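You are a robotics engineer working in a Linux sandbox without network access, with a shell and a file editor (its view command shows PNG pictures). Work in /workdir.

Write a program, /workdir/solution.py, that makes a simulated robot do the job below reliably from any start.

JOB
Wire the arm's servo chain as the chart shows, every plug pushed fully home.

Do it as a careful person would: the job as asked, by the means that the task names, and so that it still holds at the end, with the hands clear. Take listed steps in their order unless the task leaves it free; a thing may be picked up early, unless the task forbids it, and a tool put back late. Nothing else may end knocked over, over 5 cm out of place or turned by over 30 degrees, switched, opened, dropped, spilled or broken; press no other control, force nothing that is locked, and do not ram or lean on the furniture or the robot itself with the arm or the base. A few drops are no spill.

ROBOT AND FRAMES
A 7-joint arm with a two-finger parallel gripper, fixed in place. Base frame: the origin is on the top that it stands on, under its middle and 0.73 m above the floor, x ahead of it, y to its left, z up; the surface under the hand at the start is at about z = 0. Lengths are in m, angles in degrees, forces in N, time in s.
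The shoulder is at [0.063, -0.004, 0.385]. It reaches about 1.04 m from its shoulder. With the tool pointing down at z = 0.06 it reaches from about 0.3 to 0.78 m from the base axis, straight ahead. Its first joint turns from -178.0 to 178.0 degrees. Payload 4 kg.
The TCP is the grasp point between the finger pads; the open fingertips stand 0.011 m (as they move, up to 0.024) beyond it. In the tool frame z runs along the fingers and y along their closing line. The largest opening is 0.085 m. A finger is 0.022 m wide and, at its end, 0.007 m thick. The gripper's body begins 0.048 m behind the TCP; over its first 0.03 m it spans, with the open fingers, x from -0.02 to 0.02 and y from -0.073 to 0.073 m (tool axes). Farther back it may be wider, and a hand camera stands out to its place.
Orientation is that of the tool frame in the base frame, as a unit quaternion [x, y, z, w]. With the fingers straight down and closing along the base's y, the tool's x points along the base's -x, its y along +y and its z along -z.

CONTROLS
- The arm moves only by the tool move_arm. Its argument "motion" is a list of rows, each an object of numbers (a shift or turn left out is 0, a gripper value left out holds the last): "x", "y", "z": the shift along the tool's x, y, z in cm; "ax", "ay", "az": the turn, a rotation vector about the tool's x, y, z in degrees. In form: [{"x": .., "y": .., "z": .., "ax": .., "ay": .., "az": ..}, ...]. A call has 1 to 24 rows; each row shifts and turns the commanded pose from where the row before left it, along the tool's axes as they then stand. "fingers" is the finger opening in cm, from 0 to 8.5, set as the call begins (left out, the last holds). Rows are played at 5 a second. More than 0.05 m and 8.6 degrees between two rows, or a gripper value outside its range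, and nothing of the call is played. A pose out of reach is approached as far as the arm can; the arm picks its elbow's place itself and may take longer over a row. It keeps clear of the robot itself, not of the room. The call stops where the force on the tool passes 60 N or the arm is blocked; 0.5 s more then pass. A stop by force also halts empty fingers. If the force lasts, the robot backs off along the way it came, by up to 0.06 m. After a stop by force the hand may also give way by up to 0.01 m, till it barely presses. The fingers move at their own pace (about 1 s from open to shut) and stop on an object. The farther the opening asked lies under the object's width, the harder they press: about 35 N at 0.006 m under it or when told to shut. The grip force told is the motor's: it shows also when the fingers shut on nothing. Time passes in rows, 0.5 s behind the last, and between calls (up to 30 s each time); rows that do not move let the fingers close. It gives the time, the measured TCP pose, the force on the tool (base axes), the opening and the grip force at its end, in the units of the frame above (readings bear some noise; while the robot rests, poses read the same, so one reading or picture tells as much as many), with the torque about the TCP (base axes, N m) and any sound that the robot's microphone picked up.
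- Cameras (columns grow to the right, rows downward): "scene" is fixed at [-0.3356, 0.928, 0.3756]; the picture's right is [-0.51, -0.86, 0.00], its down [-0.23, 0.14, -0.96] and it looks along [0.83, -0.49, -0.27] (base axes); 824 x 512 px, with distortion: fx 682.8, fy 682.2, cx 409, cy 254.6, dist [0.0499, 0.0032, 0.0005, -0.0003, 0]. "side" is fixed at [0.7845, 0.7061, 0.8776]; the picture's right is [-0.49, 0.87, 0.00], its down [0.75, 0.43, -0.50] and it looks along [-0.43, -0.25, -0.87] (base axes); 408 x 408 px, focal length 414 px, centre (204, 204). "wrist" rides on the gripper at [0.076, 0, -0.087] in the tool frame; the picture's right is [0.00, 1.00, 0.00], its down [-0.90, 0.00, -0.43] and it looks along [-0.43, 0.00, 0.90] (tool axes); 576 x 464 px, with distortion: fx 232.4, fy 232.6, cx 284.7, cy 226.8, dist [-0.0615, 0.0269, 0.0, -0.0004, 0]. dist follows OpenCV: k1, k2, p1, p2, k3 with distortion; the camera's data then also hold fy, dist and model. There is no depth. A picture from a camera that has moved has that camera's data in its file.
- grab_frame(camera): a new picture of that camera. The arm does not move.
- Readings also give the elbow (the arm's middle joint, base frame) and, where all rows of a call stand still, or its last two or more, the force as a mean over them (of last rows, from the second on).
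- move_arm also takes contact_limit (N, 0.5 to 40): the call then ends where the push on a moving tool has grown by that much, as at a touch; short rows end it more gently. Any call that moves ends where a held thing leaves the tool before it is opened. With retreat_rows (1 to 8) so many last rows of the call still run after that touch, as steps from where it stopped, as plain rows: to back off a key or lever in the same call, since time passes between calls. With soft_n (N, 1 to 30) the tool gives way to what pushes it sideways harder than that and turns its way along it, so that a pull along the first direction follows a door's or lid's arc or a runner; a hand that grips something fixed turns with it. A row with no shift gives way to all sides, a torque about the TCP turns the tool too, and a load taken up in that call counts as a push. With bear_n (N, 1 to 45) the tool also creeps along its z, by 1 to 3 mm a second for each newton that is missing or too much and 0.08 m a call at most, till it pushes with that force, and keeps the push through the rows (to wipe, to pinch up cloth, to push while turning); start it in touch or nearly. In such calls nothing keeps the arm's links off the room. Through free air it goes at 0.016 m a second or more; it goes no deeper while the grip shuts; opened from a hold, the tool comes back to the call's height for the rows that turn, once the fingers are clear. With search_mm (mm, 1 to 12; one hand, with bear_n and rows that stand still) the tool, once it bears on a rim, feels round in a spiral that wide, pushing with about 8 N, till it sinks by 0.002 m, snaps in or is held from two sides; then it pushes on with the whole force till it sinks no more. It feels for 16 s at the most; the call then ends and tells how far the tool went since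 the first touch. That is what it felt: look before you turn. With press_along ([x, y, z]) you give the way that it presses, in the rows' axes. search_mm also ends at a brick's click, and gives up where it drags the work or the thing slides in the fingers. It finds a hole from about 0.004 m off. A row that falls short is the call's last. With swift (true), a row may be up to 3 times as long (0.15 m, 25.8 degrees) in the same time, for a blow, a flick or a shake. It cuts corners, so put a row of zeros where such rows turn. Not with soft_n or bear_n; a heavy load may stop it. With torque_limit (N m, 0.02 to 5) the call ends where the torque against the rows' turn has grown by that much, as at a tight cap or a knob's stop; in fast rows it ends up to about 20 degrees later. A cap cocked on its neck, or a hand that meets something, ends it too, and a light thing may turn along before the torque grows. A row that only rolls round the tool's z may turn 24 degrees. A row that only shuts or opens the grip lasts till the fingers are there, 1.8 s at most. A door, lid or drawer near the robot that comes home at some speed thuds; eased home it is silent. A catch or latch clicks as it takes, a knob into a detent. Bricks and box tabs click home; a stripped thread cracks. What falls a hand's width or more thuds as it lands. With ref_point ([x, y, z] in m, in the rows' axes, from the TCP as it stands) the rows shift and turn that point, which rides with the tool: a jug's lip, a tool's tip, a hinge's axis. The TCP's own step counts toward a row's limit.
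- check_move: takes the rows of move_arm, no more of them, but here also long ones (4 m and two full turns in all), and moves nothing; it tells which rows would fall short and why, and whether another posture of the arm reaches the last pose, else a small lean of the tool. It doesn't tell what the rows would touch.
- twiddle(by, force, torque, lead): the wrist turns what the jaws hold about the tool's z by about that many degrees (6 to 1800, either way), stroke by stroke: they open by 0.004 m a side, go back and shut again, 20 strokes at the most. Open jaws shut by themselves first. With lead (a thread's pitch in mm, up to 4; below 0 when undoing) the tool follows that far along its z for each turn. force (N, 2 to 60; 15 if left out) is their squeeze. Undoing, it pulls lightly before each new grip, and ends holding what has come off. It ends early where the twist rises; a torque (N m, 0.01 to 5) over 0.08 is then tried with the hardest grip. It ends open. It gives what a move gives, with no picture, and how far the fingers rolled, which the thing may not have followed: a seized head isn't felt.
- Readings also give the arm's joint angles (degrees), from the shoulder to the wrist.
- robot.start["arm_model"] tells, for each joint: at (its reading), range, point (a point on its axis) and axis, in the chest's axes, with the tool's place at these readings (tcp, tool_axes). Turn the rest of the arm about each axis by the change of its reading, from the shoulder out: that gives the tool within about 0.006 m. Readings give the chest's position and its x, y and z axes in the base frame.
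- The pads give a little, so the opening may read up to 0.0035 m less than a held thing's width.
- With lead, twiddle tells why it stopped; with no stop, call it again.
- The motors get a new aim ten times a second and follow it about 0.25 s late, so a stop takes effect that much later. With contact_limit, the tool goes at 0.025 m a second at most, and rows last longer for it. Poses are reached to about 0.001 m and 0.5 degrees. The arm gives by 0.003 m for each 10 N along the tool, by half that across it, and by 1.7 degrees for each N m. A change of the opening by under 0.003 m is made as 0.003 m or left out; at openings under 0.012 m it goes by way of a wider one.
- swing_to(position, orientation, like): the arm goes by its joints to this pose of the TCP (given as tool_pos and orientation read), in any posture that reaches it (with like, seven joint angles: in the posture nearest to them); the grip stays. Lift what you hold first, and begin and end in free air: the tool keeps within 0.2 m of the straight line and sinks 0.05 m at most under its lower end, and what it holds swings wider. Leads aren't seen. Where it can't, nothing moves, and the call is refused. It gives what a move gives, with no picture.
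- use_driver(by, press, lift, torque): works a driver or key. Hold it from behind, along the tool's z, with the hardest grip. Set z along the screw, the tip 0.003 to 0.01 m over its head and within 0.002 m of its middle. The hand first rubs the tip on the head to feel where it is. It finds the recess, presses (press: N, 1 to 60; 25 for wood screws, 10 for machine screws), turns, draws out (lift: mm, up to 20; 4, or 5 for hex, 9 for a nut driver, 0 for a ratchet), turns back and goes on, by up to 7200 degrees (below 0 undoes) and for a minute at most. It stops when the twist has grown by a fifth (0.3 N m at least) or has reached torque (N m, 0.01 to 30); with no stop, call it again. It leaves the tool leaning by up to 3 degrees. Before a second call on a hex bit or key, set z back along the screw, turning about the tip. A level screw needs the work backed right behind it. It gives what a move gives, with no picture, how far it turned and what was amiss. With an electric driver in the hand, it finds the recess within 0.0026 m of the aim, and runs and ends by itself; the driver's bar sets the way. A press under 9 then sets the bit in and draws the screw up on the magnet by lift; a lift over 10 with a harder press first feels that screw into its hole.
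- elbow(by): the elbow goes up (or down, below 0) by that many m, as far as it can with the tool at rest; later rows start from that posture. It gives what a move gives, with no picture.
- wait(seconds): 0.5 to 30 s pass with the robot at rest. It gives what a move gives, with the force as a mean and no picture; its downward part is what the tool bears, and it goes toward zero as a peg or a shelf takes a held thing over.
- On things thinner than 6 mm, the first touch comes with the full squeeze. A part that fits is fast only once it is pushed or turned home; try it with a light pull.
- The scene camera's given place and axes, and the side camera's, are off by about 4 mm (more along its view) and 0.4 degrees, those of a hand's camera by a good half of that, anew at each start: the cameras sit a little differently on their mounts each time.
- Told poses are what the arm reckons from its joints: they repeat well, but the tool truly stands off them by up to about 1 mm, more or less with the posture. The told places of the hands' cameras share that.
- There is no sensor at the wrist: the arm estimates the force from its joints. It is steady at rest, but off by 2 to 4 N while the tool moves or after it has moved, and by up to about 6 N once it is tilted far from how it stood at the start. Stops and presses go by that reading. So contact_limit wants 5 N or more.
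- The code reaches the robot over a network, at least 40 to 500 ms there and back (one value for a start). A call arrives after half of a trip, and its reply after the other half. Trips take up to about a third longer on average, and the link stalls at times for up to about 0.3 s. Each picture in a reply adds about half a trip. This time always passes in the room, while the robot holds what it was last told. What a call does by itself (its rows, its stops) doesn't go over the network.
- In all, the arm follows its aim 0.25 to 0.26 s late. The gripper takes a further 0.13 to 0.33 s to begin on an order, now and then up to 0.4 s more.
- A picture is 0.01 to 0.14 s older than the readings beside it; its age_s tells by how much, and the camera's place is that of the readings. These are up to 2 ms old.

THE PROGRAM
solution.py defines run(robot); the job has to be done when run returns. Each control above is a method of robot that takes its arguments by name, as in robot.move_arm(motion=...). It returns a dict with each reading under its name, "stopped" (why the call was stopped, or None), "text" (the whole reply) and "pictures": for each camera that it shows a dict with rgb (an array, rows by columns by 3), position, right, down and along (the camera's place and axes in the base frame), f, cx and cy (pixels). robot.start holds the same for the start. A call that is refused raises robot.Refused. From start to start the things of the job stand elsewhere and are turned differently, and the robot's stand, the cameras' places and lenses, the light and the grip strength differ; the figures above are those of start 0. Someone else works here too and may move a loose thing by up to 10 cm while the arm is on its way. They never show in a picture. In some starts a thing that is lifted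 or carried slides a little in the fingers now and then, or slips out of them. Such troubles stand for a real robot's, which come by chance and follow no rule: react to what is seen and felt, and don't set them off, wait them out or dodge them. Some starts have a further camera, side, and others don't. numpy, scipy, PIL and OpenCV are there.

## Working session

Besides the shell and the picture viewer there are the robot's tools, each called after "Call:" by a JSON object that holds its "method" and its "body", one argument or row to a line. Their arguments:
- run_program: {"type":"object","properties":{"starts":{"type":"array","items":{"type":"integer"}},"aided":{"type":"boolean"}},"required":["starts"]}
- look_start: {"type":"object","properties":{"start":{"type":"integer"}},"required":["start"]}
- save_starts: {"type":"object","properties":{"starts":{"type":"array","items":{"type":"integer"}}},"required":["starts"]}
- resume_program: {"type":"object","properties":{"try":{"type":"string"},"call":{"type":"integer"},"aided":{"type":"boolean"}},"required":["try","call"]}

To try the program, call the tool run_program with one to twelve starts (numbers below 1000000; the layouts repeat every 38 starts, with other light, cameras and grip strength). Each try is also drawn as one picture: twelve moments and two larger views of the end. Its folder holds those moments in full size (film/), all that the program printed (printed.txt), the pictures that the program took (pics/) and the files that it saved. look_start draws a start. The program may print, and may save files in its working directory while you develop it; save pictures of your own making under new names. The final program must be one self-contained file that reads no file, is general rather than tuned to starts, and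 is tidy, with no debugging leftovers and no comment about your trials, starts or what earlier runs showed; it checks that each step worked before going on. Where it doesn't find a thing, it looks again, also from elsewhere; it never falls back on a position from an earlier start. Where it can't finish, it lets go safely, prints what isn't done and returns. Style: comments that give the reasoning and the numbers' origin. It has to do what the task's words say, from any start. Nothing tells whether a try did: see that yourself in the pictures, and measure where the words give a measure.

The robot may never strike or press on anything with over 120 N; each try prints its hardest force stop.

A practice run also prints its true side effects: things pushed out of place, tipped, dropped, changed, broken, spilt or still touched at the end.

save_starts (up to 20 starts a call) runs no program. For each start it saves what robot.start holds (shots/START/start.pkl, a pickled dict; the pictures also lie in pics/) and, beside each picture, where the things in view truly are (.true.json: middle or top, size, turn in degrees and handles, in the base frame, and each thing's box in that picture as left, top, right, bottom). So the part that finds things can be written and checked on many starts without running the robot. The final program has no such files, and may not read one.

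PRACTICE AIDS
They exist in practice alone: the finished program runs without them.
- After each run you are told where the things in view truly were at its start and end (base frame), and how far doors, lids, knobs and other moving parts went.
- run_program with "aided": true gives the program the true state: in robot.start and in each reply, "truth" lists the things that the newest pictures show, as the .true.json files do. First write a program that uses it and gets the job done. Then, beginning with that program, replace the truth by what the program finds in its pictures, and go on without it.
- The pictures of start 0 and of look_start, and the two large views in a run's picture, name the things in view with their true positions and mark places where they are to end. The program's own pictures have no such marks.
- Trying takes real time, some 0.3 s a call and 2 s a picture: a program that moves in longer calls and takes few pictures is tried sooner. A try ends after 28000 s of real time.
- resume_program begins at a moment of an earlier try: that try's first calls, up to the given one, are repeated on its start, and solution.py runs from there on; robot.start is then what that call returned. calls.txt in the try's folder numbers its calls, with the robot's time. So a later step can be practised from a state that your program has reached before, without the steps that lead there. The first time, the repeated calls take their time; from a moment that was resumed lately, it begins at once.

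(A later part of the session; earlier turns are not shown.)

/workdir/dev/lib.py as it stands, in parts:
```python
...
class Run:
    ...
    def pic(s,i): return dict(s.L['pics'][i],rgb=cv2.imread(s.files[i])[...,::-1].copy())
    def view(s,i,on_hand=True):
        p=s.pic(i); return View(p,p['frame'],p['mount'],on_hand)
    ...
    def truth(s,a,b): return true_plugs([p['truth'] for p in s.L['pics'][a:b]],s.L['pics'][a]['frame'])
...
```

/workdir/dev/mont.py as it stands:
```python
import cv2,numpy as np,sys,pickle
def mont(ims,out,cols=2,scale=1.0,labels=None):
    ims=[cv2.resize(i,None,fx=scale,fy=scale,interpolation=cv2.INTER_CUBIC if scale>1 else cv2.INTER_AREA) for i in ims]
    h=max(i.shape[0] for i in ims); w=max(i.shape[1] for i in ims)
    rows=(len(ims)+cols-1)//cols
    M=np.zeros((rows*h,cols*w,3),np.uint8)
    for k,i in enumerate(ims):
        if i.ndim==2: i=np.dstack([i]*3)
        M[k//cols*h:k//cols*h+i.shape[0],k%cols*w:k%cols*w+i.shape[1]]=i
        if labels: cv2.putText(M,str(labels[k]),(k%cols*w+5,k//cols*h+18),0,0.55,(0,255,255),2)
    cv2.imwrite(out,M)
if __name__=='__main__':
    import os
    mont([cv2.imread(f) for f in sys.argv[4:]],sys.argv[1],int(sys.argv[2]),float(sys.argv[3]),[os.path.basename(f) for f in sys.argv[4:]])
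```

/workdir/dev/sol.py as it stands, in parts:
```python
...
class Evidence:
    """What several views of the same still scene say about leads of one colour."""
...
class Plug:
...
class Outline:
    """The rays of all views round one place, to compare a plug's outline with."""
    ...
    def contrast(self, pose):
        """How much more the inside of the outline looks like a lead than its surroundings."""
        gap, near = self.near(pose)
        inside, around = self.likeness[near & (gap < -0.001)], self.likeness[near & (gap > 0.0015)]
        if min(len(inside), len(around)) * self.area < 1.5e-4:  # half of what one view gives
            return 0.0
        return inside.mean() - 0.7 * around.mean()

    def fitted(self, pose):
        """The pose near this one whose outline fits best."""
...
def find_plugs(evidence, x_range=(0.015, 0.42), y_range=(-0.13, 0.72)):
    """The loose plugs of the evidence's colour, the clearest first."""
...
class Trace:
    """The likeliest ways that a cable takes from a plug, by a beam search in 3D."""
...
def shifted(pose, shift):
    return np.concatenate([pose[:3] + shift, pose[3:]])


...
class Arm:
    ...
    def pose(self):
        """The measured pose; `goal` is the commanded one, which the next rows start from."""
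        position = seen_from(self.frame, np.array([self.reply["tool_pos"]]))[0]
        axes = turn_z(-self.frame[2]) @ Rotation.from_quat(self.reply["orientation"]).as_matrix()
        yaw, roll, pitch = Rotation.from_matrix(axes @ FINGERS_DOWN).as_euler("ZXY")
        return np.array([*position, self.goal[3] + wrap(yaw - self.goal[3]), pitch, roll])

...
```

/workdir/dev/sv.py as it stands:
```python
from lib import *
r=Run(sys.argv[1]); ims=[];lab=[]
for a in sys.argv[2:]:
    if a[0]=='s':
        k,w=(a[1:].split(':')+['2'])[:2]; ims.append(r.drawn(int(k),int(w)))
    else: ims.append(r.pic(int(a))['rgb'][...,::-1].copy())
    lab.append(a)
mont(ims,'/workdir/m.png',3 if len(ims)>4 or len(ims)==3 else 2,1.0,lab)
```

View /workdir/m.png

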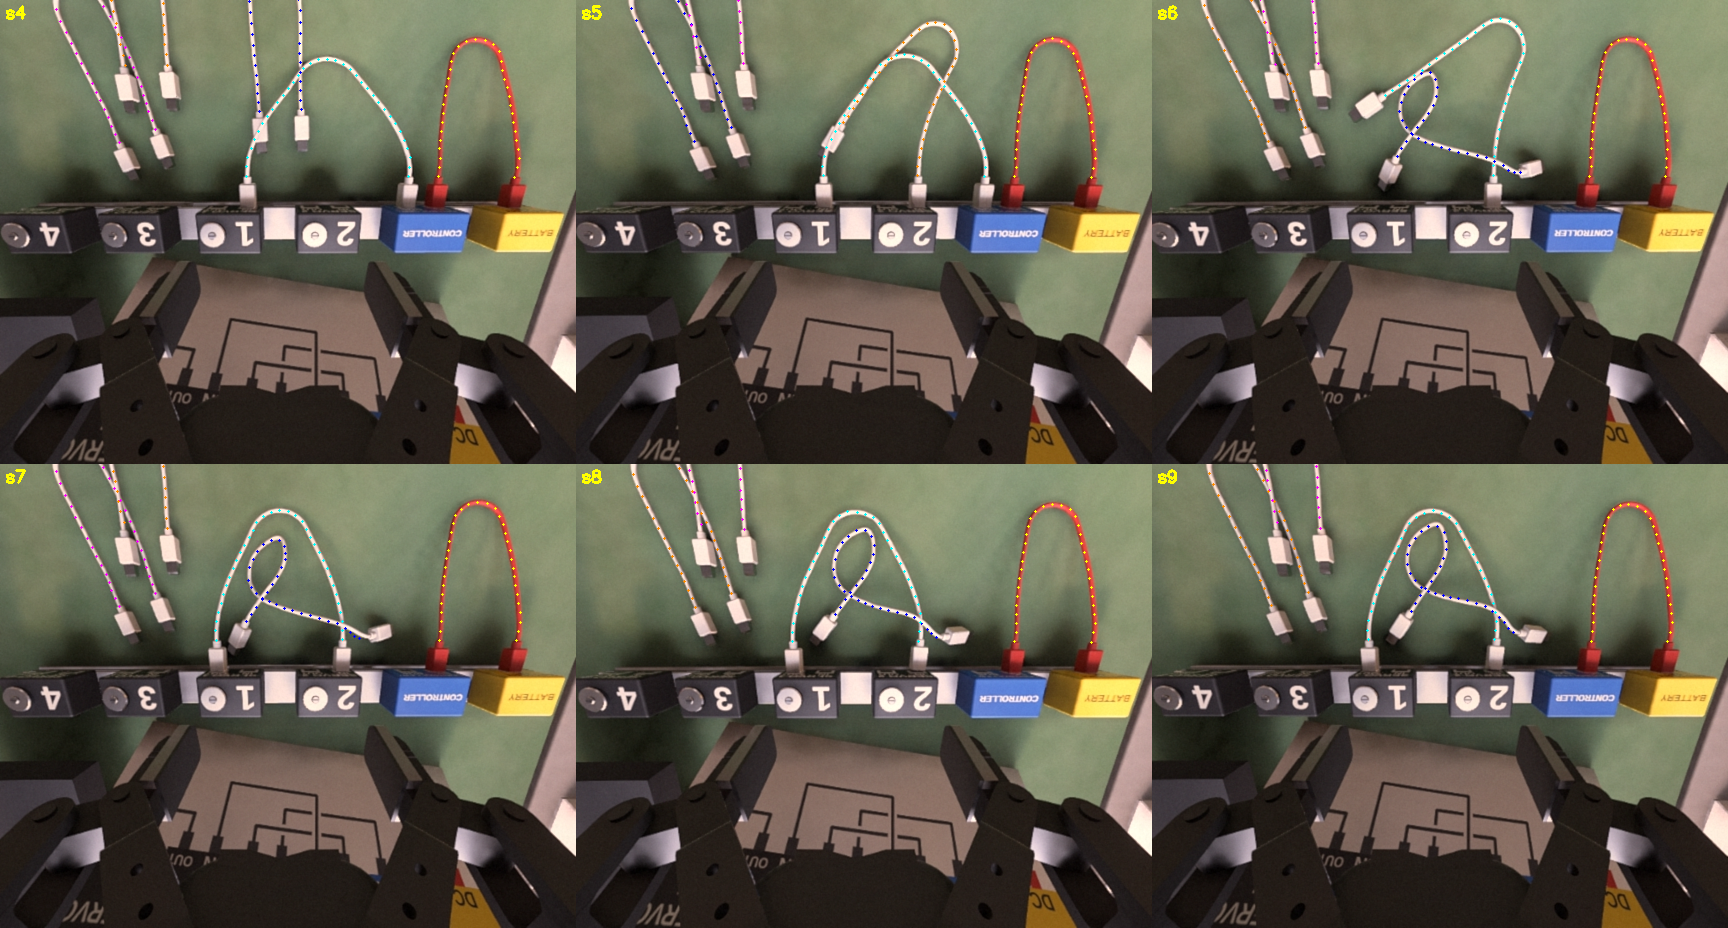

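```bash
cd /workdir; sed -n 57,63p runs/012_start0/trace.txt | cut -c1-400; cd dev; python - <<'E'
from lib import *
r=Run('012_start0'); ims=[]
for i in (71,72,73,74):
    im=r.pic(i)['rgb'][...,::-1]
    ims.append(cv2.resize(im[60:360,140:440],None,fx=1.6,fy=1.6,interpolation=cv2.INTER_CUBIC) if i<74 else cv2.resize(im,(480,480)))
mont(ims,'/workdir/m.png',4,1.0,['71','72','73','74'])
for l in r.surveys[5]['leads']:
    if {p[2] for p in l[0]}=={2,5}: print(np.round(l[1][::-1][:24:2]*1e3).tolist(), np.round(l[1][:24:2]*1e3).tolist())
E
```

```text
 325.6 next 6<-(74 288 16|-31) SHIFT
 337.1  close (74.9 288.9 14.2|-34 3 -3) pics 71
 343.4  take p0 r0 o30 c1.7 w15.8
 343.4  got#73 [-8 0 28 y0 t90]
 351.2  shifted to (119.8 330.8 136.8|-32 0 -0)
 352.8    mv (36.9 399.4 162.2|-14 -6 1) at (36.9 399.4 162.2|-14 -6 1) F [-0.  -1.1 -1.4] w 85.3 stopped in row 5: the force on the tool passed its limit at 77 N (the readings are from after the stop); the commanded pose is now the measured one ['heard: pop, pop']
 405.7 survey 6 pics 74 89 cpu 39 costs [10, 11, 7, 7, 7] [[0, 1], [3]]
[[34.0, 122.0, 42.0], [44.0, 122.0, 42.0], [54.0, 123.0, 42.0], [63.0, 126.0, 41.0], [72.0, 129.0, 38.0], [81.0, 134.0, 35.0], [89.0, 139.0, 32.0], [97.0, 144.0, 30.0], [106.0, 149.0, 27.0], [113.0, 154.0, 24.0], [121.0, 160.0, 21.0], [129.0, 166.0, 19.0]] [[34.0, 298.0, 42.0], [44.0, 298.0, 42.0], [54.0, 296.0, 40.0], [63.0, 293.0, 38.0], [72.0, 289.0, 36.0], [80.0, 284.0, 34.0], [89.0, 280.0, 31.0], [97.0, 275.0, 28.0], [105.0, 269.0, 25.0], [113.0, 264.0, 23.0], [121.0, 258.0, 21.0], [129.0, 252.0, 19.0]]
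```

View /workdir/m.png

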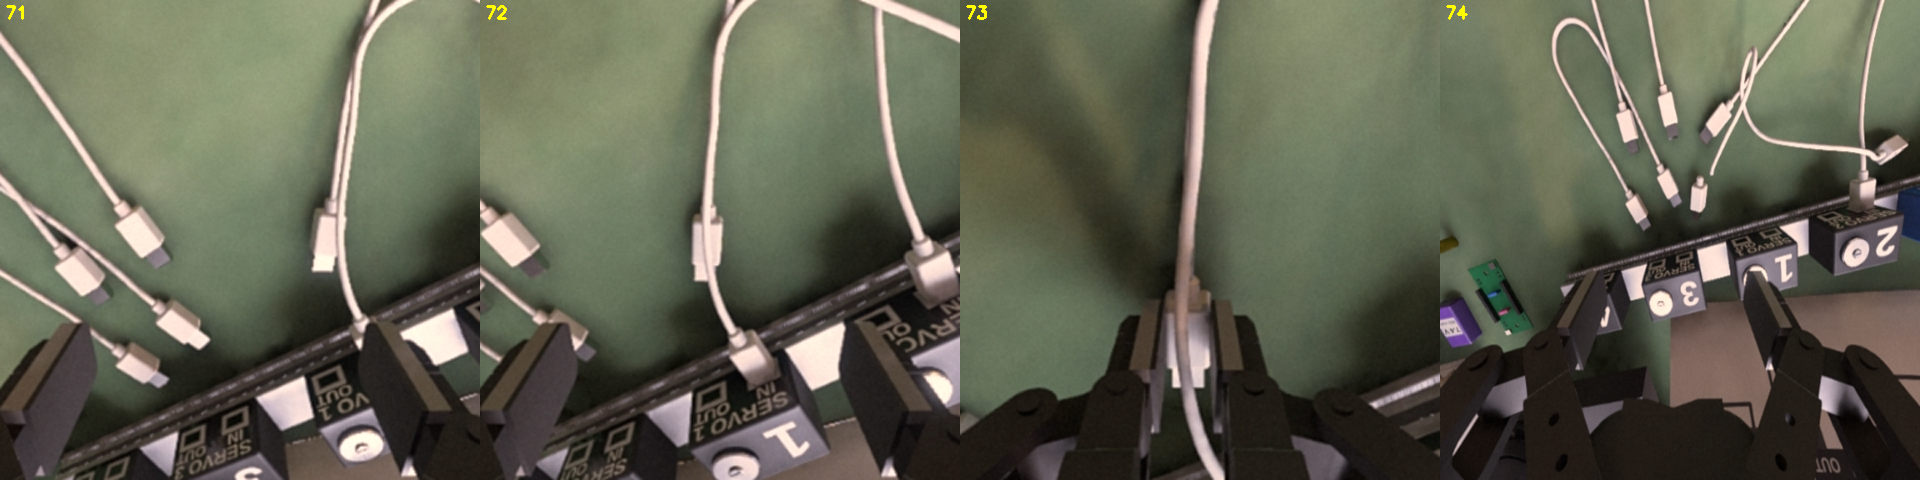

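```bash
cd /workdir/dev; grep survey ../runs/012_start1/trace.txt | cut -c1-110 | sed -n 3,14p; python sv.py 012_start1 s2 s3 s4 s6 s7 s8 s9 s10 s11; python - <<'E'
import cv2
m=cv2.imread('/workdir/m.png'); h=m.shape[0]//3
import numpy as np
cv2.imwrite('/workdir/m.png',np.vstack([m[i*h:i*h+260] for i in range(3)]))
E
```

```text
 132.3 survey 2 pics 24 29 cpu 11 costs [9, 8, 8, 8, 11] [[0, 1]]
 179.2 survey 3 pics 33 38 cpu 13 costs [9, 10, 8, 10, 7] [[0, 1], [5]]
 229.8 survey 4 pics 42 47 cpu 13 costs [9, 8, 8, 11, 8] [[0, 1], [2, 5]]
 281.5 survey 5 pics 51 56 cpu 12 costs [9, 8, 10, 7, 8] [[0, 1], [3], [2, 5]]
 330.4 survey 6 pics 60 65 cpu 10 costs [9, 8, 11, 7, 8] [[0, 1], [3, 6], [2, 5]]
 374.1 survey 7 pics 68 73 cpu 8 costs [9, 8, 11, 10, 8] [[0, 1], [3, 6], [2, 5]]
 414.8 survey 8 pics 76 81 cpu 10 costs [9, 8, 11, 10, 8] [[0, 1], [3, 6], [2, 5]]
 506.0 survey 9 pics 84 99 cpu 38 costs [8, 7, 12, 7] [[0, 1], [3, 6], [2, 5]]
 612.8 survey 10 pics 103 118 cpu 38 costs [9, 8, 10, 7] [[0, 1], [4], [3, 6], [2, 5]]
 684.5 survey 11 pics 122 132 cpu 23 costs [11, 60, 8, 12, 8] [[0, 1], [4, 7], [3, 6], [2, 5]]
 761.6 survey 12 pics 132 147 cpu 42 costs [8, 7, 10, 6] [[0, 1], [4, 7], [3, 6], [2, 5]]
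 838.8 survey 13 pics 147 162 cpu 31 costs [9, 7, 10, 7] [[0, 1], [4, 7], [3, 6], [2, 5]]
```

View /workdir/m.png

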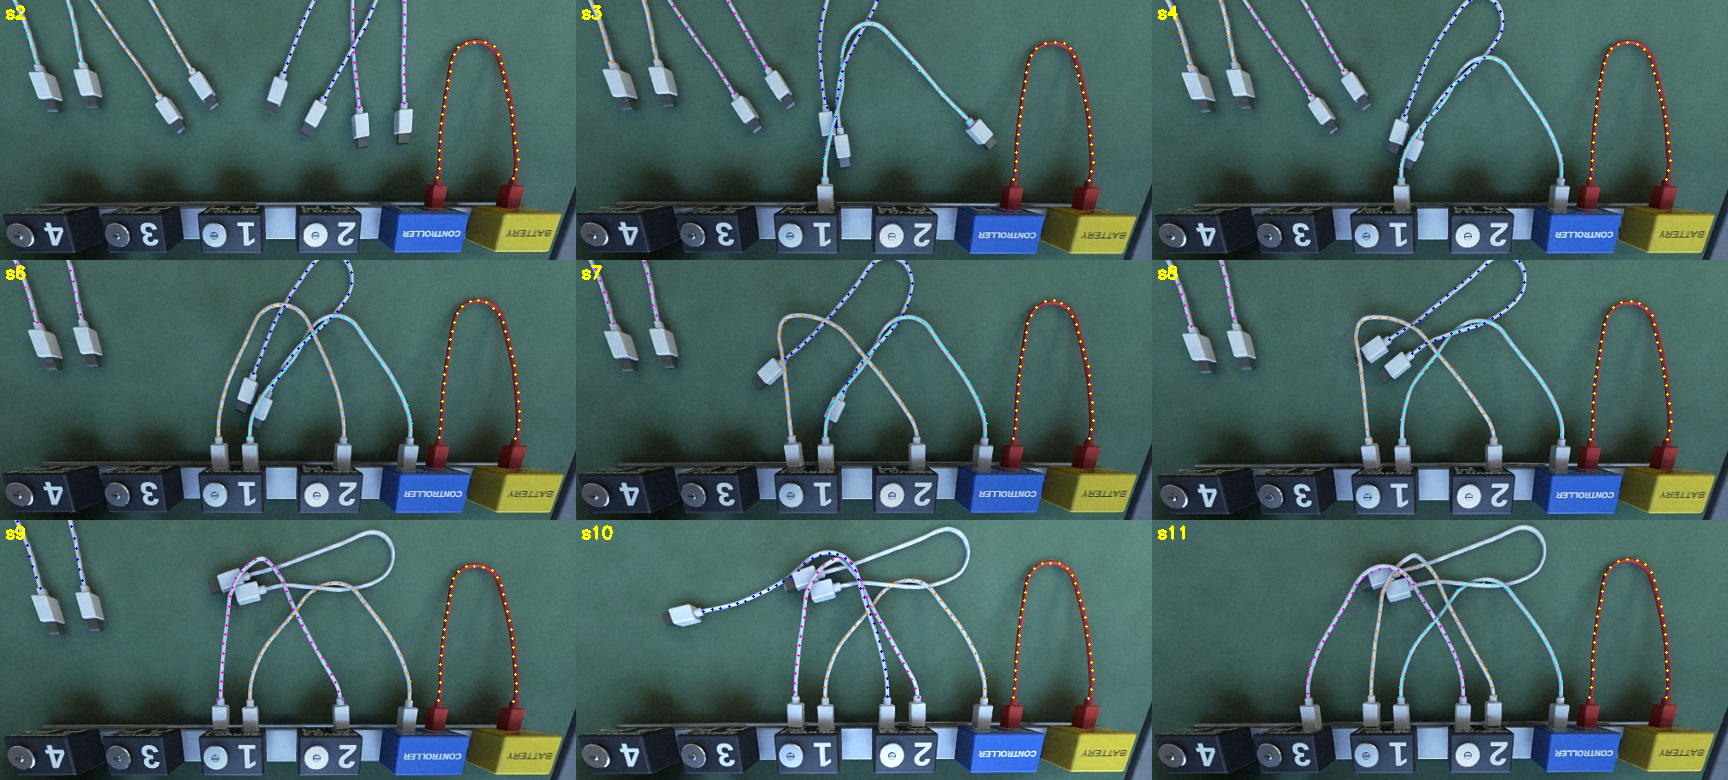

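```bash
cd /workdir; grep -A9 'pre#41' runs/012_start4/trace.txt | cut -c9-110; grep -A7 'pre#59' runs/012_start4/trace.txt | cut -c9-120; cd dev; python - <<'E'
from lib import *
r=Run('012_start1')
a,b=r.surveys[9]['pics']; views=[r.view(i) for i in range(a,a+5)]
ev=Evidence(views,'white')
for t in r.truth(a,a+5):
    if t[0]=='white' and t[1][2]<0.03:
        p=np.array([*t[1],t[2],0,0]); o=Outline(ev,t[1],0.0015); f=o.fitted(p)
        print(np.round(t[1]*1e3),round(np.degrees(t[2])),'c %.2f'%o.contrast(p),np.round(f[:3]*1e3),np.round(np.degrees(f[3:])),'%.2f'%o.contrast(f), 'tr %.1f'%Trace(ev,Plug('white',f),0.06,beam=100).cost[-1].min())
print([ (np.round(p.pose[:3]*1e3),round(p.fit,2)) for p in find_plugs(ev)])
print(r.L['pics'][a]['truth'][2] if isinstance(r.L['pics'][a]['truth'],list) else '')
E
```

```text
pre#41 [-10 -0 22 y-0 t90]
  mv (25.5 122.5 64.2|0 0 -0) at (30.7 121.6 64.1|-0 -1 -0) F [ 8.1 -2.5 -4.3] w 16.3  
  mv (17.9 122.5 64.2|0 2 0) at (30.5 121.6 64.4|-0 -0 0) F [17.6 -4.2 -6.4] w 16.3  
  mv (13.5 122.5 64.2|0 2 0) at (30.2 121.7 64.7|-0 -1 0) F [23.6 -3.  -8.5] w 16.3  
  mv (10.5 122.5 64.2|0 2 0) at (25.0 121.6 65.4|-0 0 0) F [21.2 -2.6 -6. ] w 16.1  
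  mv (3.7 122.5 64.2|0 3 0) at (24.3 121.3 66.0|-0 -1 0) F [31.2 -4.8 -9.9] w 16.1  
  mv (1.9 122.5 64.2|0 3 0) at (24.1 121.3 66.1|-0 -1 0) F [ 34.2  -3.8 -11.3] w 16.1  
stuck
  mv (48.1 133.8 31.4|29 -0 8) at (48.1 133.8 31.4|29 -0 8) F [ 1.1  0.  -1.8] w 16.1 stopped in row 1
lug_in RETRY the plug did not sit right in the fingers pics 38 42
pre#59 [-10 -1 21 y0 t90]
  mv (24.8 122.0 62.8|0 -0 -0) at (30.6 121.3 63.7|-0 -0 0) F [ 6.9 -2.2 -3.3] w 16.3  
  mv (16.9 122.0 62.8|0 2 0) at (30.4 121.3 63.9|-0 -0 0) F [19.4 -4.7 -8.1] w 16.3  
  mv (14.3 122.0 62.8|0 2 0) at (30.3 121.4 64.2|-0 -0 0) F [23.4 -5.  -9.7] w 16.3  
  mv (11.6 122.0 62.8|0 2 0) at (24.6 121.4 64.6|-0 0 0) F [19.3 -2.4 -5.9] w 16.1  
  mv (4.0 122.0 62.8|0 3 0) at (19.6 121.5 64.9|-0 0 0) F [25.9 -3.6 -5.4] w 16.1  ['heard: snap']
  mv (19.6 122.0 62.8|0 -0 0) at (19.6 121.6 64.9|-0 0 0) F [ 3.7 -1.7  3.5] w 16.1  
home
[149. 301.   8.] -78 c 0.76 [152. 306.  10.] [-89.   3.  -3.] 0.58 tr 0.9
[161. 319.   8.] -74 c 0.69 [159. 314.   8.] [-77.   1.   1.] 0.45 tr 3.4
[138. 483.   8.] 4 c 0.95 [138. 483.   8.] [ 4. -1.  3.] 0.96 tr 0.6
[134. 531.   8.] 4 c 0.96 [134. 531.   8.] [ 3. -2. -4.] 0.96 tr 0.9
[(array([ 15., 120.,  41.]), np.float32(0.99)), (array([134., 531.,   8.]), np.float32(0.96)), (array([138., 483.,   9.]), np.float32(0.96)), (array([ 19., 197.,  44.]), np.float32(0.83)), (array([ 25., 330.,  44.]), np.float32(0.65)), (array([ 242., -116.,   41.]), np.float32(0.63))]
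{'name': 'power plug', 'centre': [0.507, 0.327, 0.042], 'size': [0.016, 0.015, 0.044], 'yaw': 180.0, 'tilt': 90, 'foot_top_z': [0.034, 0.05]}
```

```bash
cd /workdir/dev; cat > t10.py <<'E'
from lib import *
for name,ks in (('012_start0',(5,6,11)),('012_start4',(-1,)),('012_start28',(-1,)),('012_start1',(8,))):
    r=Run(name)
    for k in ks:
        a,b=r.surveys[k]['pics']; views=[r.view(i) for i in range(a,a+5)]
        ev={c:Evidence(views,c) for c in('red','white')}; out=[]
        for s,(c,p) in sorted(r.surveys[k]['seated'].items()):
            o=Outline(ev[c],p[:3],0.001)
            xs=np.arange(-4,14.1,1)*1e-3
            cs=[o.contrast(shifted(p,(x,0,0))) for x in xs]
            out.append('%d:%.0f(%.2f,%.2f,t%.0f)'%(s,xs[np.argmax(cs)]*1e3,max(cs),cs[4],Trace(ev[c],Plug(c,p),0.06,beam=100).cost[-1].min()))
        print(name,k,' '.join(out))
E
python t10.py
```

```text
012_start0 5 0:0(0.88,0.88,t1) 1:1(0.90,0.89,t1) 2:1(0.91,0.91,t2) 3:0(0.86,0.86,t1) 5:1(0.90,0.89,t1)
012_start0 6 0:0(0.88,0.88,t1) 1:1(0.90,0.90,t1) 2:14(-0.00,-0.07,t14) 3:1(0.85,0.85,t1) 5:14(0.06,-0.05,t18)
012_start0 11 0:0(0.88,0.88,t1) 1:1(0.90,0.89,t1) 2:-4(0.00,0.00,t27) 3:3(0.67,0.63,t2) 5:5(-0.04,-0.04,t30) 6:1(0.91,0.90,t1) 7:1(0.89,0.88,t2)
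012_start4 -1 0:-1(0.89,0.89,t1) 1:0(0.93,0.93,t1) 2:0(0.92,0.92,t2) 3:-1(0.85,0.85,t1) 4:-1(0.91,0.91,t1) 5:0(0.91,0.91,t1) 6:-1(0.89,0.88,t1) 7:0(0.91,0.91,t1) 8:1(0.90,0.90,t1) 9:-1(0.92,0.92,t1)
012_start28 -1 0:0(0.92,0.92,t1) 1:1(0.93,0.91,t1) 2:-1(0.91,0.91,t1) 3:0(0.83,0.83,t1) 4:0(0.91,0.91,t1) 5:0(0.89,0.89,t1) 6:0(0.88,0.88,t1) 7:-1(0.91,0.91,t1) 8:0(0.91,0.91,t1) 9:-1(0.86,0.86,t1)
012_start1 8 0:0(0.88,0.88,t1) 1:0(0.93,0.93,t1) 2:0(0.92,0.92,t1) 3:1(0.87,0.86,t2) 5:0(0.92,0.92,t1) 6:2(0.81,0.79,t1)
```

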